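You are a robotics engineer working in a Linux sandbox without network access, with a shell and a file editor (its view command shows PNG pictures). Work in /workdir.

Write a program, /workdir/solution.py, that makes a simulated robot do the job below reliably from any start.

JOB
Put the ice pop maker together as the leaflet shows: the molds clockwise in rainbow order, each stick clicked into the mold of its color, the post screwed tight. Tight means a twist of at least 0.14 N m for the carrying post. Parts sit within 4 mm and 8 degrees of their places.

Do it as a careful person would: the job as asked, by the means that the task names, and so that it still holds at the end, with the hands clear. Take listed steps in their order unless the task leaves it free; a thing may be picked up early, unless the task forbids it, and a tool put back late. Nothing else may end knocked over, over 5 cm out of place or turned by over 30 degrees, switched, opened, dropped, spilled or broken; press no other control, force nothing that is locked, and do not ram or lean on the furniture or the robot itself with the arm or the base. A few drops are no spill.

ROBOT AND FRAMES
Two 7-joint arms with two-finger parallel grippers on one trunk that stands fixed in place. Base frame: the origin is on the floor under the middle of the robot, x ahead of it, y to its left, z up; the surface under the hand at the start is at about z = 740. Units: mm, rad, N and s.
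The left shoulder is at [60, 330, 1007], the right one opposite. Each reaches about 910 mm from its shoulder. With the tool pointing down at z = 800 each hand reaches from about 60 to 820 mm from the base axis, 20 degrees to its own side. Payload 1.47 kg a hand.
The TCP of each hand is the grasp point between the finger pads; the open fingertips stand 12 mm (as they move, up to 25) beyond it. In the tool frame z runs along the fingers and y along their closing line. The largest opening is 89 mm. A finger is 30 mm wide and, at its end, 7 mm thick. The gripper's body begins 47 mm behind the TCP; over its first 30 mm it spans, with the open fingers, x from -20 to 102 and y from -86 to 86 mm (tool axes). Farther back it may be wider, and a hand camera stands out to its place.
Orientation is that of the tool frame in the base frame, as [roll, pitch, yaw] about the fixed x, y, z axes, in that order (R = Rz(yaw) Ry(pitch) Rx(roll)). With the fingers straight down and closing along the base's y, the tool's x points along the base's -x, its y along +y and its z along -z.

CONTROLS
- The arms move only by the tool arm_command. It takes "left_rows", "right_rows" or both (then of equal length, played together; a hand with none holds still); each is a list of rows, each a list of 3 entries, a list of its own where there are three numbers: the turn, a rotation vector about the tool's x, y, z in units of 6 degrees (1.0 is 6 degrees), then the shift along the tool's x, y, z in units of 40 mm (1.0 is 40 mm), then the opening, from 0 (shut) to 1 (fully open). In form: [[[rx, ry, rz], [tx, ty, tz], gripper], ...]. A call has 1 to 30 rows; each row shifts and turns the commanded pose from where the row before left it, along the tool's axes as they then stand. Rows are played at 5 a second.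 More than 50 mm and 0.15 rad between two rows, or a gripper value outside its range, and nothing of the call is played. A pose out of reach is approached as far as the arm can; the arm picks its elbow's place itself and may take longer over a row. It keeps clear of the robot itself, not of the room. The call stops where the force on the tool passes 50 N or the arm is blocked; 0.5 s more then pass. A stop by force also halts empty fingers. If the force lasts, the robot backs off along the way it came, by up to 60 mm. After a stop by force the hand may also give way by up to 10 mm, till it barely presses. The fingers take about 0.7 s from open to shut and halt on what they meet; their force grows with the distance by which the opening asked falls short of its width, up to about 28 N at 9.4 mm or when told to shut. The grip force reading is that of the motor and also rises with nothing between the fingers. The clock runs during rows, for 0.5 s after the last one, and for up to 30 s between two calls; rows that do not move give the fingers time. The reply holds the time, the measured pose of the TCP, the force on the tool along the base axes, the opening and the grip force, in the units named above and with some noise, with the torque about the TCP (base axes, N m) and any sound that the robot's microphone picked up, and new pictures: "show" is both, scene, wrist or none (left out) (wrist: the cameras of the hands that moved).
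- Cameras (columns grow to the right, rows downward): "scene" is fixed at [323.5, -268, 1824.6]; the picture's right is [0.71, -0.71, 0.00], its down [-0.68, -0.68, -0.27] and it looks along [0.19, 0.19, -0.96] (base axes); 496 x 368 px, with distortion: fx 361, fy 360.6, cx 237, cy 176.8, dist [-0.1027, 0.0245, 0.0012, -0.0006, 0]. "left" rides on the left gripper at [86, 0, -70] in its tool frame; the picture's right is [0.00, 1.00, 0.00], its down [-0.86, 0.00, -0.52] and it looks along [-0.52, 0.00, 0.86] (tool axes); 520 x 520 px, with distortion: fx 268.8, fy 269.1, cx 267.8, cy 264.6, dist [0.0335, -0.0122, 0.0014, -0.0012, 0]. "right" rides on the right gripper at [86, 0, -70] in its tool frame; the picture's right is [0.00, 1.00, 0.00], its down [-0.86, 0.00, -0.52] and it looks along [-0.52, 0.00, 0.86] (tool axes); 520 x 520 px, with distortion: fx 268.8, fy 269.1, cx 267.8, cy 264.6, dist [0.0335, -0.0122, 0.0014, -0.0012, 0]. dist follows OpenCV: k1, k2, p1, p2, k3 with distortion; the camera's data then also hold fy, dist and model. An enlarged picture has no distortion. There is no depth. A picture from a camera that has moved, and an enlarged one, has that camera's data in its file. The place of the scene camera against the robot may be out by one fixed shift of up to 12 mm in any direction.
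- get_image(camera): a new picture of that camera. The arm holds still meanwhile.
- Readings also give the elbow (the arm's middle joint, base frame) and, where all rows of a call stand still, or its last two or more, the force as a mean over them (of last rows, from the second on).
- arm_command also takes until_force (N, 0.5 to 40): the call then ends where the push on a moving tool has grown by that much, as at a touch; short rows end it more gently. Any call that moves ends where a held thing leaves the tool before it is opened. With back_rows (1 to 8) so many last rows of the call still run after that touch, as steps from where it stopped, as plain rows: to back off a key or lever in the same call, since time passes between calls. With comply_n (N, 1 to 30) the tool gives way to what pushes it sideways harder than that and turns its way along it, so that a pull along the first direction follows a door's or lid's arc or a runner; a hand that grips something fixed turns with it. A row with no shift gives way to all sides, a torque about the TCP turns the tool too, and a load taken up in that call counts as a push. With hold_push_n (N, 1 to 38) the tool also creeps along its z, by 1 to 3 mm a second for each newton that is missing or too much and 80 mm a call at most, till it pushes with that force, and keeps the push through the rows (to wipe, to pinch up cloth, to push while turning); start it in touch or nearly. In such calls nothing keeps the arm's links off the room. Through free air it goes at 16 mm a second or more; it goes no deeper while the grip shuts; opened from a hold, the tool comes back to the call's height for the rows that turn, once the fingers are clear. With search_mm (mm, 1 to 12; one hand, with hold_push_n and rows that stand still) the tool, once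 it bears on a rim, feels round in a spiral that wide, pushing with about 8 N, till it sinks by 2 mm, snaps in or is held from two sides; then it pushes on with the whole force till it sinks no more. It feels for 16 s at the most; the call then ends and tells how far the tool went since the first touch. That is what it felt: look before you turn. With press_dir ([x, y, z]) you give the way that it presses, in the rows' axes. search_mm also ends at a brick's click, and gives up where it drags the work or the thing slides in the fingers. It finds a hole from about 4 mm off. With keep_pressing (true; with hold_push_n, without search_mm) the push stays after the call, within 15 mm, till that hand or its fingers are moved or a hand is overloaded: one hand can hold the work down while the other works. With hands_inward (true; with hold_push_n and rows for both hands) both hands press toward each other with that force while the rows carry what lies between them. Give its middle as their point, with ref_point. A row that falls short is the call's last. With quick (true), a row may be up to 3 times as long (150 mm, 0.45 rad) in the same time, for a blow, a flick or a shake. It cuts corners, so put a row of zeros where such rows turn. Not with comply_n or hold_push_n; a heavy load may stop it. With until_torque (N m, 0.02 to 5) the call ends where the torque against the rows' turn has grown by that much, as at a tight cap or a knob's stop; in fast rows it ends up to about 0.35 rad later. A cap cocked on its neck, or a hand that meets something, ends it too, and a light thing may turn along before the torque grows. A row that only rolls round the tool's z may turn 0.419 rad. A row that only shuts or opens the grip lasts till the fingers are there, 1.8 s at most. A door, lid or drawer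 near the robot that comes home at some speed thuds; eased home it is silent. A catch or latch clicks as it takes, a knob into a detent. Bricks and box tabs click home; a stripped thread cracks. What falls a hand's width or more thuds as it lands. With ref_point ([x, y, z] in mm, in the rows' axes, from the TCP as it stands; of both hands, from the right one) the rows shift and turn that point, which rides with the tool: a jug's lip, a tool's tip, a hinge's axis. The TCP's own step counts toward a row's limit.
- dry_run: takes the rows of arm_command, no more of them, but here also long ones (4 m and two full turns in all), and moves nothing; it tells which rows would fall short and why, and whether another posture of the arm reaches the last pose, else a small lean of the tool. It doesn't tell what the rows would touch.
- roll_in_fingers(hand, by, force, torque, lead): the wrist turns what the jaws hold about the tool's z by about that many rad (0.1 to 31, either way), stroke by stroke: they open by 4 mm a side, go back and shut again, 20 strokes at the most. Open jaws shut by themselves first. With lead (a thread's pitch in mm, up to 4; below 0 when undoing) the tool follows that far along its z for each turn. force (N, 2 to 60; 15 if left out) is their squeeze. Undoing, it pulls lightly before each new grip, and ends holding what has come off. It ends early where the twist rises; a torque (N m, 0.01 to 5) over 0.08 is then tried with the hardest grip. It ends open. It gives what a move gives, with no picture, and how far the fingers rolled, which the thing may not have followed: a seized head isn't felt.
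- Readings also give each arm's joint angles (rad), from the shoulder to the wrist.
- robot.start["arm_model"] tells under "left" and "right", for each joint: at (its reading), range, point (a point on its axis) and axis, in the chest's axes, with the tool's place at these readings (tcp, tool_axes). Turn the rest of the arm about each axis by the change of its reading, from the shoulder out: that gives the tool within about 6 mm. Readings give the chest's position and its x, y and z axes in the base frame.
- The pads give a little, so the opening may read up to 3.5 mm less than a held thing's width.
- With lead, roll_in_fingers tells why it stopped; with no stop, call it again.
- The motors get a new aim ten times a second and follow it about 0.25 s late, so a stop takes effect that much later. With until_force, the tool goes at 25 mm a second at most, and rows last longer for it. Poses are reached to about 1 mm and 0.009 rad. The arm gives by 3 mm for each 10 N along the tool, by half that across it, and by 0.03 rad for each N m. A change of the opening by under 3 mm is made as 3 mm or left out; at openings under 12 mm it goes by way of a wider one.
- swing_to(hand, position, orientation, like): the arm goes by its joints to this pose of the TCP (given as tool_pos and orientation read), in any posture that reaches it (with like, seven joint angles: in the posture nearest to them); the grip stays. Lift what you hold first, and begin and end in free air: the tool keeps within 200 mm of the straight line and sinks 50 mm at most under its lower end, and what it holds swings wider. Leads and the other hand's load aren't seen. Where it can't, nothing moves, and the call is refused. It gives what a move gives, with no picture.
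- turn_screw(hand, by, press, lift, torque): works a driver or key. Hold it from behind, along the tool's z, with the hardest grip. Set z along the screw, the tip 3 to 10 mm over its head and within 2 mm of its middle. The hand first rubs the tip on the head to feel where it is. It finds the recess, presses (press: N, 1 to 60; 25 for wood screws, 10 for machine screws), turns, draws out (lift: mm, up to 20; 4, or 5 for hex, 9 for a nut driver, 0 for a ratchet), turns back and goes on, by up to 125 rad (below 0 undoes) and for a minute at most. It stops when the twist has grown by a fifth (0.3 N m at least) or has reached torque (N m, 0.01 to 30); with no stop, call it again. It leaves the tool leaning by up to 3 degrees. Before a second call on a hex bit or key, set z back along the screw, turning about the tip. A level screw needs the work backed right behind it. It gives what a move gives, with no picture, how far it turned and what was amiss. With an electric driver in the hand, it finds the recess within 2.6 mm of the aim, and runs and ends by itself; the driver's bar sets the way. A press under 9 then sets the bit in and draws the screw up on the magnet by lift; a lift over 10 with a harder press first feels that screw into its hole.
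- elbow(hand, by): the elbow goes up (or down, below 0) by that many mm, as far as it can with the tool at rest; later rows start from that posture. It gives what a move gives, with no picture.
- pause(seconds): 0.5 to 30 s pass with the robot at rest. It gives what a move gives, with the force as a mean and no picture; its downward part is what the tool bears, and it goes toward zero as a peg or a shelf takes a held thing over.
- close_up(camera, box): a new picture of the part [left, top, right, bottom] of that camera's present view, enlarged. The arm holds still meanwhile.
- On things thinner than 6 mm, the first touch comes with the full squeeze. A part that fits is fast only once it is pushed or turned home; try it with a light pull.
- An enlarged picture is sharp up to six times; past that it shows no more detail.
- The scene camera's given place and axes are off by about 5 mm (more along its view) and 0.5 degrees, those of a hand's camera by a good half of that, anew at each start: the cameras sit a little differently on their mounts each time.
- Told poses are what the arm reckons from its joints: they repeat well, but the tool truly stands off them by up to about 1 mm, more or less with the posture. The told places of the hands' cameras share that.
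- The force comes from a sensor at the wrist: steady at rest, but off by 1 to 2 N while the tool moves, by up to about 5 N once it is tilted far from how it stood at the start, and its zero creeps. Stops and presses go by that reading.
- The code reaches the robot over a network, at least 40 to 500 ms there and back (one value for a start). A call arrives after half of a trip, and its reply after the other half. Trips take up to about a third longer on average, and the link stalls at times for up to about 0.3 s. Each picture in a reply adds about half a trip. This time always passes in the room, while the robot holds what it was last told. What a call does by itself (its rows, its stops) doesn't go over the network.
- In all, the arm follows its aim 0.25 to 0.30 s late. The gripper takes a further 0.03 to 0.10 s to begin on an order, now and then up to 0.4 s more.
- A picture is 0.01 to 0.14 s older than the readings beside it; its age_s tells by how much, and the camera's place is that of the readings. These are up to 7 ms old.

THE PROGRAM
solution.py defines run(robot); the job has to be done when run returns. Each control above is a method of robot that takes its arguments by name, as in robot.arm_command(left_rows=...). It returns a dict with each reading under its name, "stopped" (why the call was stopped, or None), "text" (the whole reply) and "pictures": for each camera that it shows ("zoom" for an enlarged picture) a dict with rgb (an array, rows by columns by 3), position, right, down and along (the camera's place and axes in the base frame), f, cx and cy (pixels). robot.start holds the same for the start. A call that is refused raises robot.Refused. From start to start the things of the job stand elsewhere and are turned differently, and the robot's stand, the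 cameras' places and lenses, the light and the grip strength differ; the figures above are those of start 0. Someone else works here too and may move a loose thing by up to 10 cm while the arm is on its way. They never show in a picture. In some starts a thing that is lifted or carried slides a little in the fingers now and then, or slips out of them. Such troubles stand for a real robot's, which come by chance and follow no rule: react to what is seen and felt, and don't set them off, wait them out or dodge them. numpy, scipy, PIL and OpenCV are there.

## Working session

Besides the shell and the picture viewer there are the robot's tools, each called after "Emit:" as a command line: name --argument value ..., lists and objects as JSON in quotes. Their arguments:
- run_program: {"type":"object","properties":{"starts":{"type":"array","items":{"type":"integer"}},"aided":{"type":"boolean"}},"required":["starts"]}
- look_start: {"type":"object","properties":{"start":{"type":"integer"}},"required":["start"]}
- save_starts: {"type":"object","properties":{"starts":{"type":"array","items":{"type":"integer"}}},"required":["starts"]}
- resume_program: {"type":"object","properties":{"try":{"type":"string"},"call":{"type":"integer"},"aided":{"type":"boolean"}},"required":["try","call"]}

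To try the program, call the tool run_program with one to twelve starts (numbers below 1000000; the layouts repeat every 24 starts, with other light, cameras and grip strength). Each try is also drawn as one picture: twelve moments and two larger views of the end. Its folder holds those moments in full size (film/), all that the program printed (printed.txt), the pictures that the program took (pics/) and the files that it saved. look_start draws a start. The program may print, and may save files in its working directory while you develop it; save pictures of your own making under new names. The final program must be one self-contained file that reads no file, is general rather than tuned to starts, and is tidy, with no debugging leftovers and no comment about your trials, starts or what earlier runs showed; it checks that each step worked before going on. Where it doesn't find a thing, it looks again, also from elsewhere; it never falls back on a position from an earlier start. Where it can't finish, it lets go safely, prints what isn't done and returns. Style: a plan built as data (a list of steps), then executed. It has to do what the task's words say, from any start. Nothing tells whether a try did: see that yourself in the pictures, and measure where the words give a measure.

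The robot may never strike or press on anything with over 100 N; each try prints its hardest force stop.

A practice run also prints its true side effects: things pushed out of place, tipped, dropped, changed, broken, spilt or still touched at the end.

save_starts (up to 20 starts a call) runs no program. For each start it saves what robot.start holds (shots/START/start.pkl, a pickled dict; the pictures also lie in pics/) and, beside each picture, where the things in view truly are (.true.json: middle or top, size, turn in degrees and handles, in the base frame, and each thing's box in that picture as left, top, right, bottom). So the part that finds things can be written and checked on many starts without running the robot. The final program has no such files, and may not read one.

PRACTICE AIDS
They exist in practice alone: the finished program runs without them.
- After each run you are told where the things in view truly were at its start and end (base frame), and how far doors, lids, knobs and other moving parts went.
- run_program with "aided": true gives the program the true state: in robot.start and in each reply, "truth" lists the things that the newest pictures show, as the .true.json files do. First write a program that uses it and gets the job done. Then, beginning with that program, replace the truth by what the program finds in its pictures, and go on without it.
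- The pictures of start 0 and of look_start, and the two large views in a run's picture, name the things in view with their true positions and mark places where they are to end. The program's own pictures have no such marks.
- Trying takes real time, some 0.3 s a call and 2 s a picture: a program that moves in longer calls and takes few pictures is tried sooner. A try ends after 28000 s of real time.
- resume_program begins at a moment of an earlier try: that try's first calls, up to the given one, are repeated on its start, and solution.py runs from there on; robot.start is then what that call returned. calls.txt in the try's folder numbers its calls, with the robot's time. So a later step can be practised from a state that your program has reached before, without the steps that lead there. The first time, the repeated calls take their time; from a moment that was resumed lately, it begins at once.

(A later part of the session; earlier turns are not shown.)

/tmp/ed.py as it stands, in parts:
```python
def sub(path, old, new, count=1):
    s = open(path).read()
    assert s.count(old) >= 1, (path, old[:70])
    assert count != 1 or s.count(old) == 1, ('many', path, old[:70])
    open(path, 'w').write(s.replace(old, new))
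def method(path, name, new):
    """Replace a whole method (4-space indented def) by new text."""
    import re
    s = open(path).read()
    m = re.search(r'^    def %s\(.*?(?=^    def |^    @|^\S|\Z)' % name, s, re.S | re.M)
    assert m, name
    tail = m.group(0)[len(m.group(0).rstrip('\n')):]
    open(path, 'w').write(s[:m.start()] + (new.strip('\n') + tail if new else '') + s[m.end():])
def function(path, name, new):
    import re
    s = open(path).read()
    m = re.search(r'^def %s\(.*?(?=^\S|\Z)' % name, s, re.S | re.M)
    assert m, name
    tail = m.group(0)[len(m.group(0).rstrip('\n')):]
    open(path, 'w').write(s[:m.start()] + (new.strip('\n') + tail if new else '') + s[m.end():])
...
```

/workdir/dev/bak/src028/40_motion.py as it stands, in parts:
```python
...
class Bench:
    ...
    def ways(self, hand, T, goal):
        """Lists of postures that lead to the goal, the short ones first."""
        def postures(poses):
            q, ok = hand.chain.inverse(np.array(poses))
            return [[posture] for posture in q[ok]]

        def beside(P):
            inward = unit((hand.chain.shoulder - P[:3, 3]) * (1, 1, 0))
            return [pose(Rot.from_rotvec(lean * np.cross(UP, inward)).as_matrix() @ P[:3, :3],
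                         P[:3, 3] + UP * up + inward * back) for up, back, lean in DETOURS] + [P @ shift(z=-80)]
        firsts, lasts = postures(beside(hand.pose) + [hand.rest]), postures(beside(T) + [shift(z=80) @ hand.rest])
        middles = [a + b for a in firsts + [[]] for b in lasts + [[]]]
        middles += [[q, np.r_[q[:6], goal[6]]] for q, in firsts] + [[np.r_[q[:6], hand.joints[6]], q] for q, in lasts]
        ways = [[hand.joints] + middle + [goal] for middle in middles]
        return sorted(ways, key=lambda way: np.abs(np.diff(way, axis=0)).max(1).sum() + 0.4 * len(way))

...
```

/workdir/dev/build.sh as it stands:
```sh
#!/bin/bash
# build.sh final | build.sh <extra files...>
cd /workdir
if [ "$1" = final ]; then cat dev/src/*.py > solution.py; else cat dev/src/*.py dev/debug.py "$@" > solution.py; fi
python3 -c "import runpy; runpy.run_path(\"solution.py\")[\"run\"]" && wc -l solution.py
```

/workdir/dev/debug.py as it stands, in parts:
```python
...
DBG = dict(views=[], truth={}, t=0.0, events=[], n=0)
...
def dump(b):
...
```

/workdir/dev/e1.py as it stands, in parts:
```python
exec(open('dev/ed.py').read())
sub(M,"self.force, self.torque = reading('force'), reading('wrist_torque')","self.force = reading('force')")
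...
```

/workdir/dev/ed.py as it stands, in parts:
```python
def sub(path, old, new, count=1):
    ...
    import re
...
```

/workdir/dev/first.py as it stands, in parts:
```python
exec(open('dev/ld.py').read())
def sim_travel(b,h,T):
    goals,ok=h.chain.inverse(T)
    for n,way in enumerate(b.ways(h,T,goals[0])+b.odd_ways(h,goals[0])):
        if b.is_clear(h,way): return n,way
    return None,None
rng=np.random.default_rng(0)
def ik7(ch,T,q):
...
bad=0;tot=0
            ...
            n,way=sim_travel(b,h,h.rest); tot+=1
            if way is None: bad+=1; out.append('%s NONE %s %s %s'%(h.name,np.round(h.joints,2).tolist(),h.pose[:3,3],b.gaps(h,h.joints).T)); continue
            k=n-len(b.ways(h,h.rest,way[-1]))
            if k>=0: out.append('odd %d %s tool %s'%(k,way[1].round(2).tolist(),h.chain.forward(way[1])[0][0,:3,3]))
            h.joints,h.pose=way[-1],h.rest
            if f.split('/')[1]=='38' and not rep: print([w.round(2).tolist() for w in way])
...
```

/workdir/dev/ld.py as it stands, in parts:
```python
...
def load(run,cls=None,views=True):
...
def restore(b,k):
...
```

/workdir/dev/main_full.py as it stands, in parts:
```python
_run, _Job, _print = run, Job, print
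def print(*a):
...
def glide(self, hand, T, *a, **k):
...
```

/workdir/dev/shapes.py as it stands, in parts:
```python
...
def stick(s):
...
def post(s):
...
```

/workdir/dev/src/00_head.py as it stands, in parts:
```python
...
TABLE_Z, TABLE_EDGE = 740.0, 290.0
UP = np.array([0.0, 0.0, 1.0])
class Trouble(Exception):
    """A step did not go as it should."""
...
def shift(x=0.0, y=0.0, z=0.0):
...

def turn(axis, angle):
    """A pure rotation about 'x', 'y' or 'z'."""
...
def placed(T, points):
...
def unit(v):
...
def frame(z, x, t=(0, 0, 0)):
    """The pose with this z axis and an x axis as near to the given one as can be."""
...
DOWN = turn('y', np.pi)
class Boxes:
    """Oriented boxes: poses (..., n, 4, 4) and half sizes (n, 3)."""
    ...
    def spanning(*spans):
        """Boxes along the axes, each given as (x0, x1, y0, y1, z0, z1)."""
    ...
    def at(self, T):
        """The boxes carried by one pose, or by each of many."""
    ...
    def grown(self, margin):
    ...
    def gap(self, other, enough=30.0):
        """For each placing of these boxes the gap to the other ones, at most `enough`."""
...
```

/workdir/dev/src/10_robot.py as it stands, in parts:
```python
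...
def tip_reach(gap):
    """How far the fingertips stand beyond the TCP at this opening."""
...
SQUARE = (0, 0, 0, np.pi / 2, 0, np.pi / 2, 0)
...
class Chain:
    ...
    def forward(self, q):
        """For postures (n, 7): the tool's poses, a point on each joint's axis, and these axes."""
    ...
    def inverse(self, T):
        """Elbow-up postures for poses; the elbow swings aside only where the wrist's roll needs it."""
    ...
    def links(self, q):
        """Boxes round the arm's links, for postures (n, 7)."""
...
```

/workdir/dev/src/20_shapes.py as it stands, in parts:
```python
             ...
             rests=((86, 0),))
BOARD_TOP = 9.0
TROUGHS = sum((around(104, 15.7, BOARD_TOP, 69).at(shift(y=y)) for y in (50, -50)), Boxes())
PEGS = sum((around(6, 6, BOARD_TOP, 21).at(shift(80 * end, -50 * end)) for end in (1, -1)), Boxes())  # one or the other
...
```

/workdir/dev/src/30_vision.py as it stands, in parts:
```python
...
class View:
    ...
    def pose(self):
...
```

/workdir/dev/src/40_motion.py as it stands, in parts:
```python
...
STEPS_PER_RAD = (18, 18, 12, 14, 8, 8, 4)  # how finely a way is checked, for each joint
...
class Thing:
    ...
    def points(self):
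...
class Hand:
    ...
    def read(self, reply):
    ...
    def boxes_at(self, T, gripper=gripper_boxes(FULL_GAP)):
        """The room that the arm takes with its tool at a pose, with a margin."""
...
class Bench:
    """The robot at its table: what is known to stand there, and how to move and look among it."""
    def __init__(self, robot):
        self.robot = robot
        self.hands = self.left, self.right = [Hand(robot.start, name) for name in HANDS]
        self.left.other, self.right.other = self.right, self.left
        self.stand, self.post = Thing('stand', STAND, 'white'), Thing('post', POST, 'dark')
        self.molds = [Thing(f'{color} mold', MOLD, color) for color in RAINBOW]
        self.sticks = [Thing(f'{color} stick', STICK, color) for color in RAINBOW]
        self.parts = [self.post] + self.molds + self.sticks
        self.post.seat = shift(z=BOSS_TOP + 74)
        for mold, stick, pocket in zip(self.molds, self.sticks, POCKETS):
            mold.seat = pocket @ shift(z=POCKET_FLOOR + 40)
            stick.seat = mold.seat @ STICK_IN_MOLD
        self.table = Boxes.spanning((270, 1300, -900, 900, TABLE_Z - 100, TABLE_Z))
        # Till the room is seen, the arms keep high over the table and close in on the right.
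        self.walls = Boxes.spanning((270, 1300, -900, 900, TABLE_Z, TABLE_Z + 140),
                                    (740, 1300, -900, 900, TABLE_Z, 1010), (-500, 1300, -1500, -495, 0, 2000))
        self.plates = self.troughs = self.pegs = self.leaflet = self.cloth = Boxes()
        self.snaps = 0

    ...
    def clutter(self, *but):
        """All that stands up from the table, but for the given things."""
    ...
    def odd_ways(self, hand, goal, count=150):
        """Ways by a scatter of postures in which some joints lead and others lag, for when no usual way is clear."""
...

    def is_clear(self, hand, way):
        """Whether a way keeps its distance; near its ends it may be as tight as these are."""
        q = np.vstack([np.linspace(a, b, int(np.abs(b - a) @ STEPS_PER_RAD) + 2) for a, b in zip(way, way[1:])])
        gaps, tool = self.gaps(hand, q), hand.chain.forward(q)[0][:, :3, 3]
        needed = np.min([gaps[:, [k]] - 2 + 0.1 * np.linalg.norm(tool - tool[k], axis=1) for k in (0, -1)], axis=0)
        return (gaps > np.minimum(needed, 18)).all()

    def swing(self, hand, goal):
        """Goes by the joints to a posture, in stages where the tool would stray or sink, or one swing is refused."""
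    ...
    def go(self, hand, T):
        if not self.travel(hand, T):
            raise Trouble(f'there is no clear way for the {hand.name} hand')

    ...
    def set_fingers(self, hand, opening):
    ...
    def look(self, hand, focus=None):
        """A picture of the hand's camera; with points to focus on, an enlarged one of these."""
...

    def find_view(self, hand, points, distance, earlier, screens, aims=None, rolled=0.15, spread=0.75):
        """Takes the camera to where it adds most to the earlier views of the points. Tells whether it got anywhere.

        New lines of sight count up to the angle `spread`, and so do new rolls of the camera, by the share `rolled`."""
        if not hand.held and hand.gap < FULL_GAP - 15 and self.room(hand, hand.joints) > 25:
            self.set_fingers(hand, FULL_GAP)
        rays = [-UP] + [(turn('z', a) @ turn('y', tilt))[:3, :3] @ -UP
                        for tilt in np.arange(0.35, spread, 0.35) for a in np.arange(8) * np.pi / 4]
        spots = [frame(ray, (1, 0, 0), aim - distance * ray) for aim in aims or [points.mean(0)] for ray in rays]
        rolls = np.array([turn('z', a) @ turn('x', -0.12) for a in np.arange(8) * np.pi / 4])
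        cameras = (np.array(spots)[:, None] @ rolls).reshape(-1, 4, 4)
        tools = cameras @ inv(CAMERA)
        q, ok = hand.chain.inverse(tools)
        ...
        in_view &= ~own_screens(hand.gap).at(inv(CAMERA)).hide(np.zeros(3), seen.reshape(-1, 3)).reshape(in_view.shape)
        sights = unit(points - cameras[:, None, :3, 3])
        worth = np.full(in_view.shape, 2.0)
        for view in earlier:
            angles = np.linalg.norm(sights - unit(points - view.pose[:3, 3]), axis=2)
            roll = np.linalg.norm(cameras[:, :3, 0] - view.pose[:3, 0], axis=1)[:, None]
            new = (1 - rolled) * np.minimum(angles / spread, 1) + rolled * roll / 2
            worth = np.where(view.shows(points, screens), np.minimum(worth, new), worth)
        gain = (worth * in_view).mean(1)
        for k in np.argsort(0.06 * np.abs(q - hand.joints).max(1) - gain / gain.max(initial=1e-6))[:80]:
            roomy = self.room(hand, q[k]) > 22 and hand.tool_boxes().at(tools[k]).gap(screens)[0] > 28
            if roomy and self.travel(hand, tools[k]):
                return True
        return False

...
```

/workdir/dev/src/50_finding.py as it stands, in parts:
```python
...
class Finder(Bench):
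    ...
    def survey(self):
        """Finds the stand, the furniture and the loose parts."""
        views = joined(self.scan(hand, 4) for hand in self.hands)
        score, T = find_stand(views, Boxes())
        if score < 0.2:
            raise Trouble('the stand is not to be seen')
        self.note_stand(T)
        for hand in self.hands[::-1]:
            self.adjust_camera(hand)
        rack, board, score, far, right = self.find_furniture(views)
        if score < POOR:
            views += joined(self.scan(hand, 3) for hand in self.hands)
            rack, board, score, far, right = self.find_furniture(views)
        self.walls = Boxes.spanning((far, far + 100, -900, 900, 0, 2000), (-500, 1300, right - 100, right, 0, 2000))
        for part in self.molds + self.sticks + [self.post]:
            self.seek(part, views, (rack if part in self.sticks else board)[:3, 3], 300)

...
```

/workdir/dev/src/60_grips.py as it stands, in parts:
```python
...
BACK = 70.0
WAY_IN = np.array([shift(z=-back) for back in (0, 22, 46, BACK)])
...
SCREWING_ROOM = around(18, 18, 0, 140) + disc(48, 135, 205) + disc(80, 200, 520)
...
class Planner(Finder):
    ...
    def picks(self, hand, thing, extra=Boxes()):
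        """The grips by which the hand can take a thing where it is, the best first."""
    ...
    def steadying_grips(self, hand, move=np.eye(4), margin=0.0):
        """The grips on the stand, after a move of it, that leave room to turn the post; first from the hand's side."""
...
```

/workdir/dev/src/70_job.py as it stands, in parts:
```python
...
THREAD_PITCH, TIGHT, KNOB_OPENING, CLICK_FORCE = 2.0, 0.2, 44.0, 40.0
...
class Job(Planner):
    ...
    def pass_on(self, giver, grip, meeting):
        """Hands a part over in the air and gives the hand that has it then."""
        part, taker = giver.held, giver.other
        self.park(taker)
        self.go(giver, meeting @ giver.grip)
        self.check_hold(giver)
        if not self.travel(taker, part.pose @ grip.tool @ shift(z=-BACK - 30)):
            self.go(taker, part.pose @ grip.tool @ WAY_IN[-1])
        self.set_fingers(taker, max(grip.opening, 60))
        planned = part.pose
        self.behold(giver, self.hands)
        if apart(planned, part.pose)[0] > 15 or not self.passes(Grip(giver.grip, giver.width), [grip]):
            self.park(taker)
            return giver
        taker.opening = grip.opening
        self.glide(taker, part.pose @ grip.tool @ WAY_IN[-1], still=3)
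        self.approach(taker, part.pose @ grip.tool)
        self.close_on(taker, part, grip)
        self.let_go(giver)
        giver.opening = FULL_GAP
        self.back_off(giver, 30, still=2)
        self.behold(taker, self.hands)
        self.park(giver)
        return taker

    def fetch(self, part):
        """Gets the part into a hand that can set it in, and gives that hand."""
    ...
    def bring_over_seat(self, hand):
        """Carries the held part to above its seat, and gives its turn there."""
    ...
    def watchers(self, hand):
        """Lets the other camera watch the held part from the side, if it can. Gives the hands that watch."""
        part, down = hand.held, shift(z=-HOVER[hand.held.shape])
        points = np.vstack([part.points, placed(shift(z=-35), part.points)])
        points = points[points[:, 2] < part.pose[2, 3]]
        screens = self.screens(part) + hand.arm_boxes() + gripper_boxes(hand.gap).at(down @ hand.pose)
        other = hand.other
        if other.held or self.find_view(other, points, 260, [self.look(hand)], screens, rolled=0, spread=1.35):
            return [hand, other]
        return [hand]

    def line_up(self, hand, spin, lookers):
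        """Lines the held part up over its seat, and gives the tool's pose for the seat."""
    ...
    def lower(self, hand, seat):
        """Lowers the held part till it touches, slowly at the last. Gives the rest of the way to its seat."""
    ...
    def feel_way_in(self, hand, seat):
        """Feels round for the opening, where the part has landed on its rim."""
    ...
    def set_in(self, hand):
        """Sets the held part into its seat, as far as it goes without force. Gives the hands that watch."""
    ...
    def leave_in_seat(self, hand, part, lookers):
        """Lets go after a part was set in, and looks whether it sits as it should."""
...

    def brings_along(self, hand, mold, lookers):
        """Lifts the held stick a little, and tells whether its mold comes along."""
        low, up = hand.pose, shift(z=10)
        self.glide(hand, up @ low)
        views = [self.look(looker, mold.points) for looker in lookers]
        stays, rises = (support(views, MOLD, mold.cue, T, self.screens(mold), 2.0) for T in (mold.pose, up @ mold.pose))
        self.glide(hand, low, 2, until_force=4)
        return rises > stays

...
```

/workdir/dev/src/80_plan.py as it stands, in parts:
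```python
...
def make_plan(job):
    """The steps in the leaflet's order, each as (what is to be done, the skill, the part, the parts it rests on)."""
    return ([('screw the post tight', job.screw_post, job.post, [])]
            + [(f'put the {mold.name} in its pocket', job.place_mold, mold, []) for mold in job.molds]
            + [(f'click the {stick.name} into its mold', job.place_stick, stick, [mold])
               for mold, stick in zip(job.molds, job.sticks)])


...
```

```bash
cd /workdir && cp dev/bak/src028/10_robot.py dev/bak/src028/40_motion.py dev/src/ && python3 - <<'EOF'
exec(open('dev/ed.py').read())
sub(M,"""        ways = [[hand.joints] + middle + [goal] for middle in middles]
""","""        if abs(hand.joints[2]) > 0.9:  # an elbow that is swung far aside may have to come up first
            upright, square = hand.joints * (1, 0, 1, 1, 0, 1, 1), np.r_[SQUARE[:6], hand.joints[6] / 2]
            middles += [[upright], [square], [upright, square]]
        ways = [[hand.joints] + middle + [goal] for middle in middles]
""")
sub(M,"def is_clear(self, hand, way):","def is_clear(self, hand, way, margin):")
sub(M,"np.minimum(needed, 18)","np.minimum(needed, margin)")
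method(M,'travel','''
    def travel(self, hand, T, margin=18):
        """Takes the hand through free air to a pose. Tells whether there was a way."""
        goals, ok = hand.chain.inverse(T)
        ways = self.ways(hand, T, goals[0]) if ok[0] and hand.chain.links(goals).gap(self.walls)[0] > 15 else ()
        clear = (way[1:] for way in ways if self.is_clear(hand, [hand.joints] + way[1:], margin))
        for way in itertools.islice(clear, 4):
            try:
                for q in way:
                    self.swing(hand, q)
                return True
            except self.robot.Refused:
                continue
        return False
''')
sub(M,"        if not self.travel(hand, T):\n            raise","        if not (self.travel(hand, T) or self.travel(hand, T, 10)):\n            raise")
sub(J,"""        if not self.travel(taker, part.pose @ grip.tool @ shift(z=-BACK - 30)):
            self.go(taker, part.pose @ grip.tool @ WAY_IN[-1])
""","""        if not self.travel(taker, meeting @ grip.tool @ shift(z=-BACK - 30)):
            self.go(taker, meeting @ grip.tool @ WAY_IN[-1])
""")
s=open('dev/first.py').read()
s=s.replace("+b.odd_ways(h,goals[0])","").replace("b.is_clear(h,way)","b.is_clear(h,way,18)")
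s=s[:s.index("            k=n-len")]+s[s.index("            h.joints,h.pose=way[-1]"):]
open('dev/first.py','w').write(s)
EOF
time python3 dev/first.py 8 | cut -c1-200
```

```text
4 5 ['right NONE [1.77, -0.8, -1.22, 1.78, -0.75, 1.66, -2.55] [ 518.4 -326.5 1064.6] [[-151.4   30.    30.    30.    30. ]]']
15 3 ['right NONE [1.05, -0.1, -0.85, 2.04, -0.08, 1.17, -2.91] [ 508.3 -252.5  992.1] [[21.7 30.  30.  30.  30. ]]']
17 6 ['right NONE [1.45, -0.89, -0.88, 2.01, -0.66, 1.75, -2.49] [ 422.  -331.8 1095. ] [[-171.1   30.    30.    30.    30. ]]']
22 6 ['right NONE [1.07, -0.25, -0.86, 1.99, -0.2, 1.32, -2.87] [ 491.1 -282.1 1041.8] [[-23.4  30.   30.   30.   30. ]]']
26 6 ['right NONE [1.93, -0.65, -1.31, 1.83, -0.63, 1.52, -2.42] [ 513.2 -226.  1047. ] [[-102.2   30.    30.    30.    30. ]]']
[[1.93, -0.71, -1.51, 1.74, -0.71, 1.48, -2.62], [1.93, -0.0, -1.51, 1.74, -0.0, 1.48, -2.62], [-0.07, -0.71, 0.0, 2.32, 0.0, 1.53, -0.07]]
[[0.09, 0.18, -0.77, 1.78, 0.14, 1.24, 2.42], [-0.07, -0.71, 0.0, 2.32, 0.0, 1.53, -0.07]]
55 3 ['right NONE [1.57, -0.28, -0.84, 2.05, -0.21, 1.28, -2.33] [ 405.3  -79.1 1027.3] [[ -0.7  30.   30.  -13.4   2.5]]']
55 4 ['right NONE [2.64, -0.42, -1.95, 1.64, -0.39, 1.35, -2.39] [ 533.5  -81.3 1017. ] [[-13.8  30.   30.   30.   30. ]]']
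60 6 ['right NONE [0.78, -0.12, -0.7, 2.0, -0.08, 1.23, -3.02] [ 509.4 -306.2 1014.9] [[16.6 30.  30.  30.  30. ]]']
60 7 ['right NONE [0.79, -0.27, -0.63, 2.07, -0.16, 1.3, -2.91] [ 474.1 -295.3 1034.9] [[-16.5  30.   30.   30.   30. ]]']
9 768
real	1m0.882s
user	0m56.985s
sys	0m0.337s
```

```bash
cd /workdir && python3 - <<'EOF'
exec(open('dev/ed.py').read())
sub(M,"if abs(hand.joints[2]) > 0.9:","if abs(hand.joints[2]) > 0.5:")
method(M,'is_clear','''
    def is_clear(self, hand, way, margin):
        """Whether a way keeps its distance. Near its ends it may be as tight as these are; to the walls, all along."""
        q = np.vstack([np.linspace(a, b, int(np.abs(b - a) @ STEPS_PER_RAD) + 2) for a, b in zip(way, way[1:])])
        gaps, tool = self.gaps(hand, q), hand.chain.forward(q)[0][:, :3, 3]
        rise = np.array([[0], [0.1], [0.1], [0.1], [0.1]])
        needed = np.min([gaps[:, [k]] - 2 + rise * np.linalg.norm(tool - tool[k], axis=1) for k in (0, -1)], axis=0)
        return (gaps > np.minimum(needed, margin)).all()
''')
s=open('dev/first.py').read()
s=s.replace("    return None,None\n","    for n,way in enumerate(b.ways(h,T,goals[0])):\n        if b.is_clear(h,way,10): return n,way\n    return None,None\n")
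s=s.replace("b.gaps(h,h.joints).T)); continue","b.gaps(h,h.joints).T)); BAD.append((f,h.name,h.joints,h.other.joints,h.other.pose)); continue").replace("bad=0;","BAD=[];bad=0;")
s+="pickle.dump(BAD,open('/tmp/bad.pkl','wb'))\n"
open('dev/first.py','w').write(s)
EOF
time python3 dev/first.py 8 | cut -c1-200
```

```text
[[1.93, -0.71, -1.51, 1.74, -0.71, 1.48, -2.62], [1.93, -0.0, -1.51, 1.74, -0.0, 1.48, -2.62], [-0.07, -0.71, 0.0, 2.32, 0.0, 1.53, -0.07]]
[[0.09, 0.18, -0.77, 1.78, 0.14, 1.24, 2.42], [-0.07, -0.71, 0.0, 2.32, 0.0, 1.53, -0.07]]
0 768
real	0m42.980s
user	0m40.049s
sys	0m0.332s
```

```bash
cd /workdir && python3 - <<'EOF'
exec(open('dev/ed.py').read())
sub(M,"""        self.table = Boxes.spanning((270, 1300, -900, 900, TABLE_Z - 100, TABLE_Z))
        # Till the room is seen, the arms keep high over the table and close in on the right.
        self.walls = Boxes.spanning((270, 1300, -900, 900, TABLE_Z, TABLE_Z + 140),
                                    (740, 1300, -900, 900, TABLE_Z, 1010), (-500, 1300, -1500, -495, 0, 2000))
""","""        # Till the room is seen, the arms keep high over the table and close in on the right.
        self.table = TABLE.at(shift(z=140)) + TABLE + Boxes.spanning((740, 1300, -900, 900, TABLE_Z, 1010))
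        self.walls = Boxes.spanning((-500, 1300, -1500, -495, 0, 2000))
""")
sub(F,"""        self.walls = Boxes.spanning((far,""","""        self.table = TABLE
        self.walls = Boxes.spanning((far,""")
sub(S,"BOARD_TOP = 9.0\n","TABLE = Boxes.spanning((270, 1300, -900, 900, TABLE_Z - 140, TABLE_Z))\nBOARD_TOP = 9.0\n")
sub('dev/ld.py',"    b.by={","    if len(b.walls.halves)==2: b.table=TABLE\n    b.by={")
EOF
grep -n "TABLE_EDGE" dev/src/*.py; time python3 dev/first.py 8 | cut -c1-200
```

```text
dev/src/00_head.py:15:TABLE_Z, TABLE_EDGE = 740.0, 290.0
dev/src/30_vision.py:382:    dark[(np.linalg.norm(MAP - near[:2], axis=2) > within + 75) | (MAP[..., 0] < TABLE_EDGE + 20)] = 0
[[1.93, -0.71, -1.51, 1.74, -0.71, 1.48, -2.62], [1.93, -0.0, -1.51, 1.74, -0.0, 1.48, -2.62], [-0.07, -0.71, 0.0, 2.32, 0.0, 1.53, -0.07]]
[[0.09, 0.18, -0.77, 1.78, 0.14, 1.24, 2.42], [-0.07, -0.71, 0.0, 2.32, 0.0, 1.53, -0.07]]
0 768
real	0m44.439s
user	0m40.952s
sys	0m0.339s
```

```bash
cd /workdir && cat > dev/t8.py <<'EOF'
exec(open('dev/ld.py').read())
for run in ('028_start29','028_start32','028_start34'):
    b=load(run)
    for k,e in enumerate(b.d['events']):
        if 'from that hold' in e['why']:
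            restore(b,k); out=[]
            for h in b.hands:
                for held in (None,b.post):
                    h.other.held=held
                    out.append((h.name,bool(held),len(b.steadying_grips(h)),len(b.steadying_grips(h,margin=4))))
                h.other.held=None
            print(run,k,b.stand.pose[:2,3],out)
EOF
python3 dev/t8.py; sed -n 12,50p runs/028_start32/log.txt | cut -c1-140
```

```text
028_start29 0 [530.7  48.8] [('left', False, 2, 2), ('left', True, 2, 2), ('right', False, 6, 4), ('right', True, 6, 4)]
028_start29 1 [531.1  49.8] [('left', False, 2, 2), ('left', True, 2, 2), ('right', False, 6, 4), ('right', True, 6, 4)]
028_start32 0 [449.8 -98.7] [('left', False, 6, 4), ('left', True, 6, 4), ('right', False, 4, 4), ('right', True, 4, 4)]
028_start32 1 [450.8 -98.8] [('left', False, 6, 4), ('left', True, 6, 4), ('right', False, 0, 0), ('right', True, 0, 0)]
028_start32 2 [ 469.  -113.7] [('left', False, 8, 6), ('left', True, 8, 6), ('right', False, 4, 4), ('right', True, 4, 4)]
028_start32 3 [ 469.7 -113.9] [('left', False, 8, 6), ('left', True, 8, 6), ('right', False, 4, 4), ('right', True, 4, 4)]
028_start34 0 [529.5  25.6] [('left', False, 4, 2), ('left', True, 4, 2), ('right', False, 4, 2), ('right', True, 4, 2)]
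[ 164 #63] slid left stand w50 play7 cost0.2 z27 lean0 [  96.3 -183.3    0. ] [0.  0.  0.1]
[ 164 #63] pick post left w14 play7 cost1.0 z23 lean80 tilt 5
[ 182 #71] pass left w32 play6 cost0.9 z60 lean0 [505.   25.5 836.3]
[ 193 #77] grip left [26, 27] gap 14.1 score  0.46 moved [-0.2  0.4  0.4] [ 1.1  0.4 -0. ] err [-0.5  0.1  0.2] tilt 39/40
[ 207 #85] grip right [28, 29] gap 31.5 score  0.60 moved [-0.   0.8 -0.1] [-0.3 -0.2 -0.1] err [ 0.1 -0.2 -0.7] tilt 40/40
[ 212 #86] PUT DOWN post
[ 225 #91] TROUBLE screw the post tight: the post could not be set in from that hold
[ 239 #100] located post err [ 1.1 -1.  -1.5] tilt 86/87 ['32:0.79', '33:0.85']
[ 242 #102] stand True [34] [0.  1.1 0. ] [0.  0.  0.1] err [0.8 0.2 0. ] tilt 0/0
[ 242 #102] pick post right w14 play7 cost1.0 z-0 lean90 tilt 4
[ 261 #109] PUT DOWN post
[ 272 #113] TROUBLE screw the post tight: the post could not be set in from that hold
[ 282 #119] located post err [ 1.1 -0.5  1.8] tilt 86/87 ['37:0.83', '38:0.63']
[ 285 #121] stand True [39] [0.5 0.  0. ] [ 0.   0.  -0.1] err [ 0.8 -0.2  0. ] tilt 0/0
[ 289 #122] hold left w50 play7 cost0.2 z27 lean0 [ 0. -0. -1.]
[ 310 #135] stand True [42] [-0.2 -0.9  0. ] [ 0.   0.  -0.2] err [-0.   0.3  0. ] tilt 0/0
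[ 310 #135] slid left stand w50 play7 cost0.2 z27 lean0 [13.8 18.7  0. ] [ 0.   0.  -0.1]
[ 310 #135] pick post right w14 play7 cost0.0 z22 lean90 tilt 4
[ 328 #143] pass right w14 play7 cost1.0 z-25 lean80 [505.    0.1 940.4]
[ 340 #149] grip right [45, 46] gap 13.7 score  0.73 moved [ 0.5 -2.4 -0. ] [ 1.5  0.  -0.1] err [-0.8  0.2  0.2] tilt 6/6
[ 352 #157] grip left [47, 48] gap 13.7 score  0.70 moved [ 0.1 -0.2 -0.4] [ 0.2  0.1 -0. ] err [-0.7  0.4 -0.3] tilt 7/6
[ 356 #158] PUT DOWN post
[ 368 #162] TROUBLE screw the post tight: the post could not be set in from that hold
[ 378 #168] located post err [-0.7 -0.2 -0.1] tilt 87/87 ['49:0.79', '50:0.77']
[ 384 #171] stand True [51] [0.2 0.8 0. ] [ 0.  0. -0.] err [0.7 0.1 0. ] tilt 0/0
[ 384 #171] pick post left w14 play7 cost1.0 z-0 lean90 tilt 4
[ 400 #179] pass left w32 play6 cost0.3 z60 lean0 [505.1  19.9 847.2]
[ 408 #184] grip left [54, 55] gap 13.7 score  0.65 moved [-0.5  0.5  3. ] [0.7 0.2 0.1] err [-0.3 -1.7  1.8] tilt 44/45
[ 421 #192] grip right [56, 57] gap 31.5 score  0.71 moved [ 0.5 -1.1 -1.3] [-0.7 -0.  -0.3] err [-0.4  0.2  1.6] tilt 45/45
[ 424 #193] PUT DOWN post
[ 424 #194] REFUSED swing_to it found no way there; nothing moved
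[ 441 #200] TROUBLE screw the post tight: the post could not be set in from that hold
[ 456 #209] located post err [ 0.8 -0.3 -0.3] tilt 87/87 ['60:0.80', '61:0.67']
[ 459 #211] stand True [62] [ 0.2 -0.6  0. ] [0.  0.  0.1] err [ 0.1 -0.1  0. ] tilt 0/0
[ 459 #211] pick post right w14 play7 cost1.0 z0 lean90 tilt 3
[ 478 #218] pass right w32 play6 cost0.3 z60 lean0 [505.1 -29.9 856. ]
[ 486 #223] grip right [65, 66] gap 13.7 score  0.62 moved [ 0.1  0.9 -0.8] [ 0.1  0.2 -0.1] err [ 0.2 -1.2 -0.3] tilt 65/65
[ 499 #231] grip left [67, 68] gap 31.5 score  0.73 moved [ 0.2  1.5 -0.8] [ 0.4 -0.   0.3] err [ 1.1 -1.6 -1.8] tilt 64/65
[ 510 #235] stand True [69] [-0.2  0.7  0. ] [ 0.   0.  -0.1] err [0.8 0.1 0. ] tilt 0/0
```

```bash
cd /workdir && cat > dev/t8.py <<'EOF'
exec(open('dev/ld.py').read())
for run in ('028_start29','028_start32','028_start34'):
    b=load(run)
    log=open(f'runs/{run}/log.txt').read().split('\n')
    for k,e in enumerate(b.d['events']):
        if 'from that hold' in e['why']:
            restore(b,k); out=[]
            v=[v for v in b.d['views'] if v['call']<e['call']][-1]
            b.post.pose=v['things']['post']
            for h in b.hands:
                out.append((h.name,len(b.steadying_grips(h))))
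            print(run,k,b.stand.pose[:2,3],b.post.pose[:3,3],out)
EOF
python3 dev/t8.py; grep -c "from that hold" runs/02[4-7]*/log.txt | grep -v ":0"
```

```text
028_start29 0 [530.7  48.8] [504.  154.9 835. ] [('left', 0), ('right', 6)]
028_start29 1 [531.1  49.8] [503.9 -29.  839.8] [('left', 2), ('right', 0)]
028_start32 0 [449.8 -98.7] [504.1  25.4 835.9] [('left', 0), ('right', 4)]
028_start32 1 [450.8 -98.8] [ 428.1 -352.   752.5] [('left', 6), ('right', 4)]
028_start32 2 [ 469.  -113.7] [504.4   2.2 940.1] [('left', 0), ('right', 4)]
028_start32 3 [ 469.7 -113.9] [505.7  17.4 848.7] [('left', 0), ('right', 4)]
028_start34 0 [529.5  25.6] [504.7 -38.6 857.6] [('left', 4), ('right', 0)]
```

```bash
cd /workdir && ls dev/bak; for d in dev/bak/*/; do echo $d; grep -A9 "def steadying_grips" $d/60_grips.py | tail -7; done 2>/dev/null | tail -40
```

```text
solution_016.py
src012
src016
src019
src025
src027
src028
dev/bak/src016/
        self.stand.pose = move @ here
        grips = self.picks(hand, self.stand, SCREWING_ROOM.at(self.stand.pose))
        self.stand.pose = here
        return grips

    def stand_moves(self):
        """The free moves of the stand over the table, and no move at all; first those that suit both hands best."""
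dev/bak/src019/
        self.stand.pose = move @ here
        grips = self.picks(hand, self.stand, SCREWING_ROOM.at(self.stand.pose))
        self.stand.pose = here
        return sorted(grips, key=lambda grip: grip.cost + 3 * max(hand.side * (move @ here @ grip.tool)[1, 2], 0))

    def stand_moves(self):
        """The free moves of the stand over the table, and no move at all; first those that suit both hands best."""
dev/bak/src025/
        self.stand.pose = there = move @ here
        screwing = hand.other.boxes_at(shift(*there[:2, 3], TABLE_Z + 185) @ turn('z', np.pi) @ DOWN, Boxes())
        grips = self.picks(hand, self.stand, (SCREWING_ROOM.at(there) + screwing + self.clutter(self.stand)).grown(margin))
        self.stand.pose = here
        return sorted(grips, key=lambda grip: grip.cost + 3 * max(hand.side * (there @ grip.tool)[1, 2], 0))

    def stand_moves(self):
dev/bak/src027/
        self.stand.pose = there = move @ here
        screwing = hand.other.boxes_at(shift(*there[:2, 3], TABLE_Z + 185) @ turn('z', np.pi) @ DOWN, Boxes())
        grips = self.picks(hand, self.stand, (SCREWING_ROOM.at(there) + screwing + self.clutter(self.stand)).grown(margin))
        self.stand.pose = here
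        return sorted(grips, key=lambda grip: grip.cost + 3 * max(hand.side * (there @ grip.tool)[1, 2], 0))

    def stand_moves(self):
dev/bak/src028/
        self.stand.pose = there = move @ here
        screwing = hand.other.boxes_at(shift(*there[:2, 3], TABLE_Z + 185) @ turn('z', np.pi) @ DOWN, Boxes())
        taken = SCREWING_ROOM.at(there) + screwing + self.clutter(self.stand)
        grips = self.picks(hand, self.stand, taken.grown(margin))
        self.stand.pose = here
        return sorted(grips, key=lambda grip: grip.cost + 3 * max(hand.side * (there @ grip.tool)[1, 2], 0))
```

```bash
cd /workdir && python3 - <<'EOF'
exec(open('dev/ed.py').read())
method(G,'steadying_grips','''
    def steadying_grips(self, hand, move=np.eye(4), margin=0.0):
        """The grips on the stand, after a move of it, that leave room to turn the post; first from the hand's side."""
        now, there = (self.stand.pose, self.post.pose), move @ self.stand.pose
        self.stand.pose, self.post.pose = there, None
        screwing = hand.other.boxes_at(shift(*there[:2, 3], TABLE_Z + 185) @ turn('z', np.pi) @ DOWN, Boxes())
        taken = SCREWING_ROOM.at(there) + screwing + self.clutter(self.stand)
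        grips = self.picks(hand, self.stand, taken.grown(margin))
        self.stand.pose, self.post.pose = now
        return sorted(grips, key=lambda grip: grip.cost + 3 * max(hand.side * (there @ grip.tool)[1, 2], 0))
''')
EOF
python3 dev/t8.py; for r in 016_start9 019_start20; do echo == $r; ls runs/$r; grep -E "stick|snap|lowered|FELT" runs/$r/log.txt | grep -E "seat|snap|lowered|FELT|TROUBLE" | tail -16| cut -c1-150; done; cat dev/ev7.py
```

```text
028_start29 0 [530.7  48.8] [504.  154.9 835. ] [('left', 2), ('right', 6)]
028_start29 1 [531.1  49.8] [503.9 -29.  839.8] [('left', 2), ('right', 6)]
028_start32 0 [449.8 -98.7] [504.1  25.4 835.9] [('left', 6), ('right', 4)]
028_start32 1 [450.8 -98.8] [ 428.1 -352.   752.5] [('left', 6), ('right', 4)]
028_start32 2 [ 469.  -113.7] [504.4   2.2 940.1] [('left', 8), ('right', 4)]
028_start32 3 [ 469.7 -113.9] [505.7  17.4 848.7] [('left', 8), ('right', 4)]
028_start34 0 [529.5  25.6] [504.7 -38.6 857.6] [('left', 4), ('right', 4)]
== 016_start9
calls.txt
data.pkl
film.png
log.txt
printed.txt
solution.py
[ 808 #425] seat yellow stick True [130, 131] 0.75 [-0.8 -0.2  1.6] [-0.1 -0.2 -0.5] err [-1.4 -0.5 -1.2] tilt 0/0
[ 946 #505] lowered 1.9 [ 0.4 -0.4  1. ]
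[ 951 #509] heard: snap [-3.9 -4.7 31.6]
[ 958 #515] seat green stick True [147, 148] 0.74 [ 1.3 -0.8  0.7] [-0.1  0.4 -0.7] err [-1.5 -1.  -0.9] tilt 0/0
[1054 #569] lowered 4.0 [0.7 0.3 0.6]
[1072 #585] seat blue stick True [166, 167] 0.80 [ 0.  -0.7  1.4] [-0.6  0.3 -0.8] err [-0.8 -0.2 -1.5] tilt 0/0
[1083 #591] seat red stick True [168, 169] 0.78 [0.6 1.3 1.2] [-0.   0.3  1.3] err [-2.2 -0.2 -0.5] tilt 0/0
[1083 #591] seat orange stick True [168, 169] 0.69 [-0.3 -0.2  0.1] [-0.7 -0.5 -2.5] err [-0.9 -0.5 -1. ] tilt 0/0
[1083 #591] seat yellow stick True [168, 169] 0.56 [-1.  -0.5 -0.1] [0.2 0.  0.4] err [-1.6 -0.3 -1.2] tilt 0/0
[1083 #591] seat green stick True [168, 169] 0.69 [ 1.2 -1.   0.6] [-0.3  0.2  0.4] err [-1.2 -1.7 -0.9] tilt 0/0
[1083 #591] seat blue stick True [168, 169] 0.82 [ 0.3 -0.3  2. ] [-0.6  0.8 -0.5] err [-1.3 -0.2 -1.5] tilt 0/0
[1297 #665] seat red stick True [184, 185] 0.88 [0.9 2.3 2.8] [-0.4  0.1  0.8] err [-2.5 -0.1 -0.5] tilt 1/0
[1297 #665] seat orange stick True [184, 185] 0.76 [ 0.   0.6 -0.1] [-0.5 -1.1 -2.5] err [-1.  -0.4 -1.3] tilt 1/0
[1297 #665] seat yellow stick True [184, 185] 0.62 [-1.1 -0.1 -0.6] [-0.   0.4  0.1] err [-1.7 -1.5 -2. ] tilt 1/0
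[1297 #665] seat green stick True [184, 185] 0.74 [ 0.7  0.1 -0.5] [ 0.4  0.9 -1.3] err [-1.4 -2.  -1.6] tilt 1/0
[1297 #665] seat blue stick True [184, 185] 0.84 [ 0.8 -0.2  1.5] [ 0.1  1.1 -1. ] err [-1.7 -0.4 -1.7] tilt 1/0
== 019_start20
calls.txt
data.pkl
film.png
log.txt
printed.txt
solution.py
[1097 #463] TROUBLE click the yellow stick into its mold: the stand is not where it was
[1204 #509] lowered 2.8 [-0.8 -0.1  1.1]
[1211 #513] heard: snap [-2.4 -3.3 24.8]
[1218 #519] seat yellow stick True [151, 152] 0.62 [0.9 0.1 0.4] [-0.4  0.2 -0.6] err [-1.1 -1.5 -1.1] tilt 0/0
[1305 #560] lowered 5.2 [-0.4 -0.8  0. ]
[1323 #561] FELT 2.3 [ 0.2 -1.1  6.6] [ 0.7 -2.4  3. ] [ 0.1 -0.3 -0.2] time: 1322.8
[1328 #564] heard: snap [-1.   0.5 23.3]
[1336 #570] seat green stick True [166, 167] 0.71 [-0.7  0.8  2.6] [-0.6 -0.8 -0.9] err [ 0.2  0.1 -1.3] tilt 0/0
[1454 #623] lowered 9.9 [-1.3 -0.7  1.3]
[1464 #624] FELT 3.6 [-1.3 -0.6  1.5] [ 0.5 -5.3  6.3] [0.6 0.9 0.2] time: 1463.9
[1470 #630] seat blue stick True [183, 184] 0.70 [-2.5  0.7  3.5] [-0.7 -0.2 -0.2] err [ 0.8 -1.2 -1.6] tilt 0/0
[1483 #636] seat red stick True [185, 186] 0.76 [0.1 1.2 3.2] [-0.3  0.8  0.1] err [-2.5 -0.3 -1.6] tilt 0/0
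[1483 #636] seat orange stick True [185, 186] 0.75 [-2.3 -0.5  1.9] [ 0.2 -0.3  1. ] err [-3.7 -0.4 -1.3] tilt 0/0
[1483 #636] seat yellow stick True [185, 186] 0.62 [-0.8 -1.2  1. ] [ 0.3 -0.  -0.1] err [-2.4 -0.2 -1.1] tilt 0/0
[1483 #636] seat green stick True [185, 186] 0.77 [ 0.4 -1.8  1.7] [-0.1 -0.9 -0.9] err [-1.7  0.8 -1.3] tilt 0/0
[1483 #636] seat blue stick True [185, 186] 0.76 [ 1.6 -0.4  2.6] [ 0.3 -0.3 -0.9] err [-1.6  0.2 -1.6] tilt 0/0
exec(open('dev/ld.py').read())
import re
rows=[]
for p in sorted(sum((glob.glob(f'runs/{r}_*/log.txt') for r in sys.argv[1:]),[])):
    r=p.split('/')[1]; d=pickle.load(open(p.replace('log.txt','data.pkl'),'rb')); L=open(p).read().split('\n')
    for k,l in enumerate(L):
        if 'mold at' in l and 'lowered' in ''.join(L[k+1:k+3]):
            ids=eval(re.search(r'grip \w+ (\[.*?\])',L[k-1]).group(1)); v=d['views'][ids[-1]]; th=d['views'][ids[0]]
            name=min([n for n in th['things'] if 'stick' in n and th['things'][n] is not None],key=lambda n:np.linalg.norm(th['things'][n][:3,3]-th['tool'][:3,3]))
            Mo=th['things'][name.replace('stick','mold')]; c=placed(inv(Mo),v['pic']['position'])
            num=lambda s:np.array([float(x) for x in re.search(r'err \[(.*?)\]',s).group(1).split()])
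            try: e=(num(L[k-1])-num(l))@Mo[:3,:3]
            except Exception: e=np.full(3,np.nan)
            low=float(re.search(r'lowered (\S+)',''.join(L[k+1:k+3])).group(1))
            rows.append((abs(np.degrees(np.arctan2(c[0],c[1]))) if len(ids)>1 else -1,np.degrees(np.arctan2(c[2]-90,np.hypot(*c[:2]))),float(re.search(r'score +(\S+)',L[k-1]).group(1)),*e,low,r,name[:3]))
A=np.array([x[:7] for x in rows],float)
for lo,hi in ((-2,0),(0,70),(70,110),(110,150),(150,181)):
    s=A[(A[:,0]>=lo)&(A[:,0]<hi)]
    if len(s): print('azimuth',lo,hi,'n',len(s),'elev %.0f score %.2f'%(s[:,1].mean(),s[:,2].mean()),'mean',np.nanmean(s[:,3:6],0),'sd',np.nanstd(s[:,3:6],0),'max',np.nanmax(np.abs(s[:,3:6]),0),'lowered %.1f sd %.1f'%(s[:,6].mean(),s[:,6].std()))
for x in rows:
    if x[6]>3.4 or np.abs(x[3:5]).max()>1.9: print(np.array(x[:7],float),x[7:])
```

```bash
cd /workdir && python3 - <<'EOF'
exec(open('dev/ed.py').read())
sub(M,"""    def find_view(self, hand, points, distance, earlier, screens, aims=None, rolled=0.15, spread=0.75):
        \"\"\"Takes the camera to where it adds most to the earlier views of the points. Tells whether it got anywhere.

        New lines of sight count up to the angle `spread`, and so do new rolls of the camera, by the share `rolled`.\"\"\"
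""","""    def find_view(self, hand, points, distance, earlier, screens, aims=None, rolled=0.15, spread=0.75, axis=(0, 0, 0)):
        \"\"\"Takes the camera to where it adds most to the earlier views of the points. Tells whether it got anywhere.

        New lines of sight count up to the angle `spread`, and so do new rolls of the camera, by the share `rolled`.
        With an `axis` along which the points are to be measured, lines of sight count as far as they run across it.\"\"\"
""")
sub(M,"        gain = (worth * in_view).mean(1)\n","        gain = (worth * in_view * (1 - (sights @ axis) ** 2)).mean(1)\n")
sub(J,"""        other = hand.other
        if other.held or self.find_view(other, points, 260, [self.look(hand)], screens, rolled=0, spread=1.35):
""","""        other, depth = hand.other, unit(hand.pose[:3, 0] * (1, 1, 0))
        if other.held or self.find_view(other, points, 260, [self.look(hand)], screens, None, 0, 1.35, depth):
""")
method(J,'brings_along','')
method(J,'place_stick','''
    def press_till_click(self, hand):
        """From a touch, presses ever harder till a click is heard or the force is ample, and eases off again."""
        snaps, down = self.snaps, 0
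        while self.snaps == snaps and hand.force[2] < CLICK_FORCE and down < 30:
            down += 2.5
            if self.glide(hand, shift(z=-2.5) @ hand.pose, still=1)['stopped']:
                break
        for _ in range(4):
            if hand.force[2] > 5:
                self.glide(hand, shift(z=1 + 0.3 * hand.force[2]) @ hand.pose)

    def press_on_guard(self, hand, stick):
        """Lets the stick go, so that it settles in its mold's mouth, and presses on its guard with both fingertips."""
        hand.held = None
        self.set_fingers(hand, hand.width + 9)
        guard = frame(-UP, hand.pose[:3, 0], placed(self.stand.pose @ stick.seat, (0, 0, 13 + tip_reach(hand.gap))))
        self.glide(hand, shift(z=12) @ guard, 3)
        self.glide(hand, shift(z=-5) @ guard, 1.5, until_force=4)
        self.press_till_click(hand)

    def place_stick(self, stick):
        """Sets a stick into its mold and presses till it clicks."""
        hand, snaps = self.fetch(stick), self.snaps
        lookers = self.set_in(hand)
        self.press_till_click(hand)
        if self.snaps == snaps:
            raise Trouble(f'the {stick.name} did not click')
        self.leave_in_seat(hand, stick, lookers)
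''')
EOF
cat > dev/main_inject2.py <<'EOF'
OFFS = [(0, 3), (2.8, 0), (0, -3), (-2.8, 0), (2, 2.5), (0, 3.5), (-3.5, 0), (0, -2.5)]
def _place_stick(self, stick):
    hand, snaps = self.fetch(stick), self.snaps
    spin = self.bring_over_seat(hand); lookers = self.watchers(hand)
    seat = self.line_up(hand, spin, lookers)
    k = self.sticks.index(stick); seed = int(abs(self.robot.start['right_tool_pos'][0]) * 10)
    first = not hasattr(stick, 'tried'); stick.tried = True
    off = OFFS[(k + seed) % len(OFFS)] if first else (0, 0)
    seat = shift(*(self.stand.pose @ stick.seat)[:3, :2] @ off) @ seat
    def truth(tag):
        self.look(lookers[-1], stick.points); m = self.molds[k]; Tr = DBG['truth']
        d = np.array(Tr[stick.name]['centre']) - Tr[m.name]['centre']
        log('EXP', tag, 'snap', self.snaps - snaps, 'rel', d @ (self.stand.pose @ stick.seat)[:3, :3], 'tilt', Tr[stick.name]['tilt'], Tr[m.name]['tilt'], 'z %.1f' % (hand.pose - seat)[2, 3], hand.force)
    low = self.lower(hand, seat); truth('%s off %s low %.1f' % (stick.name, off, low))
    self.press_till_click(hand); truth('pressed')
    order = 'GF' if (k + seed // 8) % 2 else 'FG'
    for how in order:
        if self.snaps > snaps: break
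        if how == 'F':
            if not hand.held:
                self.glide(hand, shift(z=3) @ hand.pose); self.set_fingers(hand, 0); hand.held = stick
            self.feel_way_in(hand, seat); truth('felt'); self.press_till_click(hand); truth('F')
        else:
            self.press_on_guard(hand, stick); truth('G')
    if self.snaps == snaps:
        if not hand.held:
            self.glide(hand, shift(z=3) @ hand.pose); self.set_fingers(hand, 0); hand.held = stick
        raise Trouble(f'the {stick.name} did not click')
    self.leave_in_seat(hand, stick, lookers)
_Job.place_stick = _place_stick
_ptc = _Job.press_till_click
def ptc(self, hand):
    DBG['forces'] = []; _ptc(self, hand); log('EXP forces', DBG.pop('forces'))
_Job.press_till_click = ptc
_g2 = Bench.glide
def glide2(self, hand, *a, **k):
    r = _g2(self, hand, *a, **k)
    if 'forces' in DBG: DBG['forces'].append('%.0f@%.1f' % (hand.force[2], hand.pose[2, 3] - 860))
    return r
Bench.glide = glide2
EOF
dev/build.sh dev/main_full.py dev/main_inject2.py; awk 'length>120' dev/src/*.py
```

```text
2131 solution.py
```

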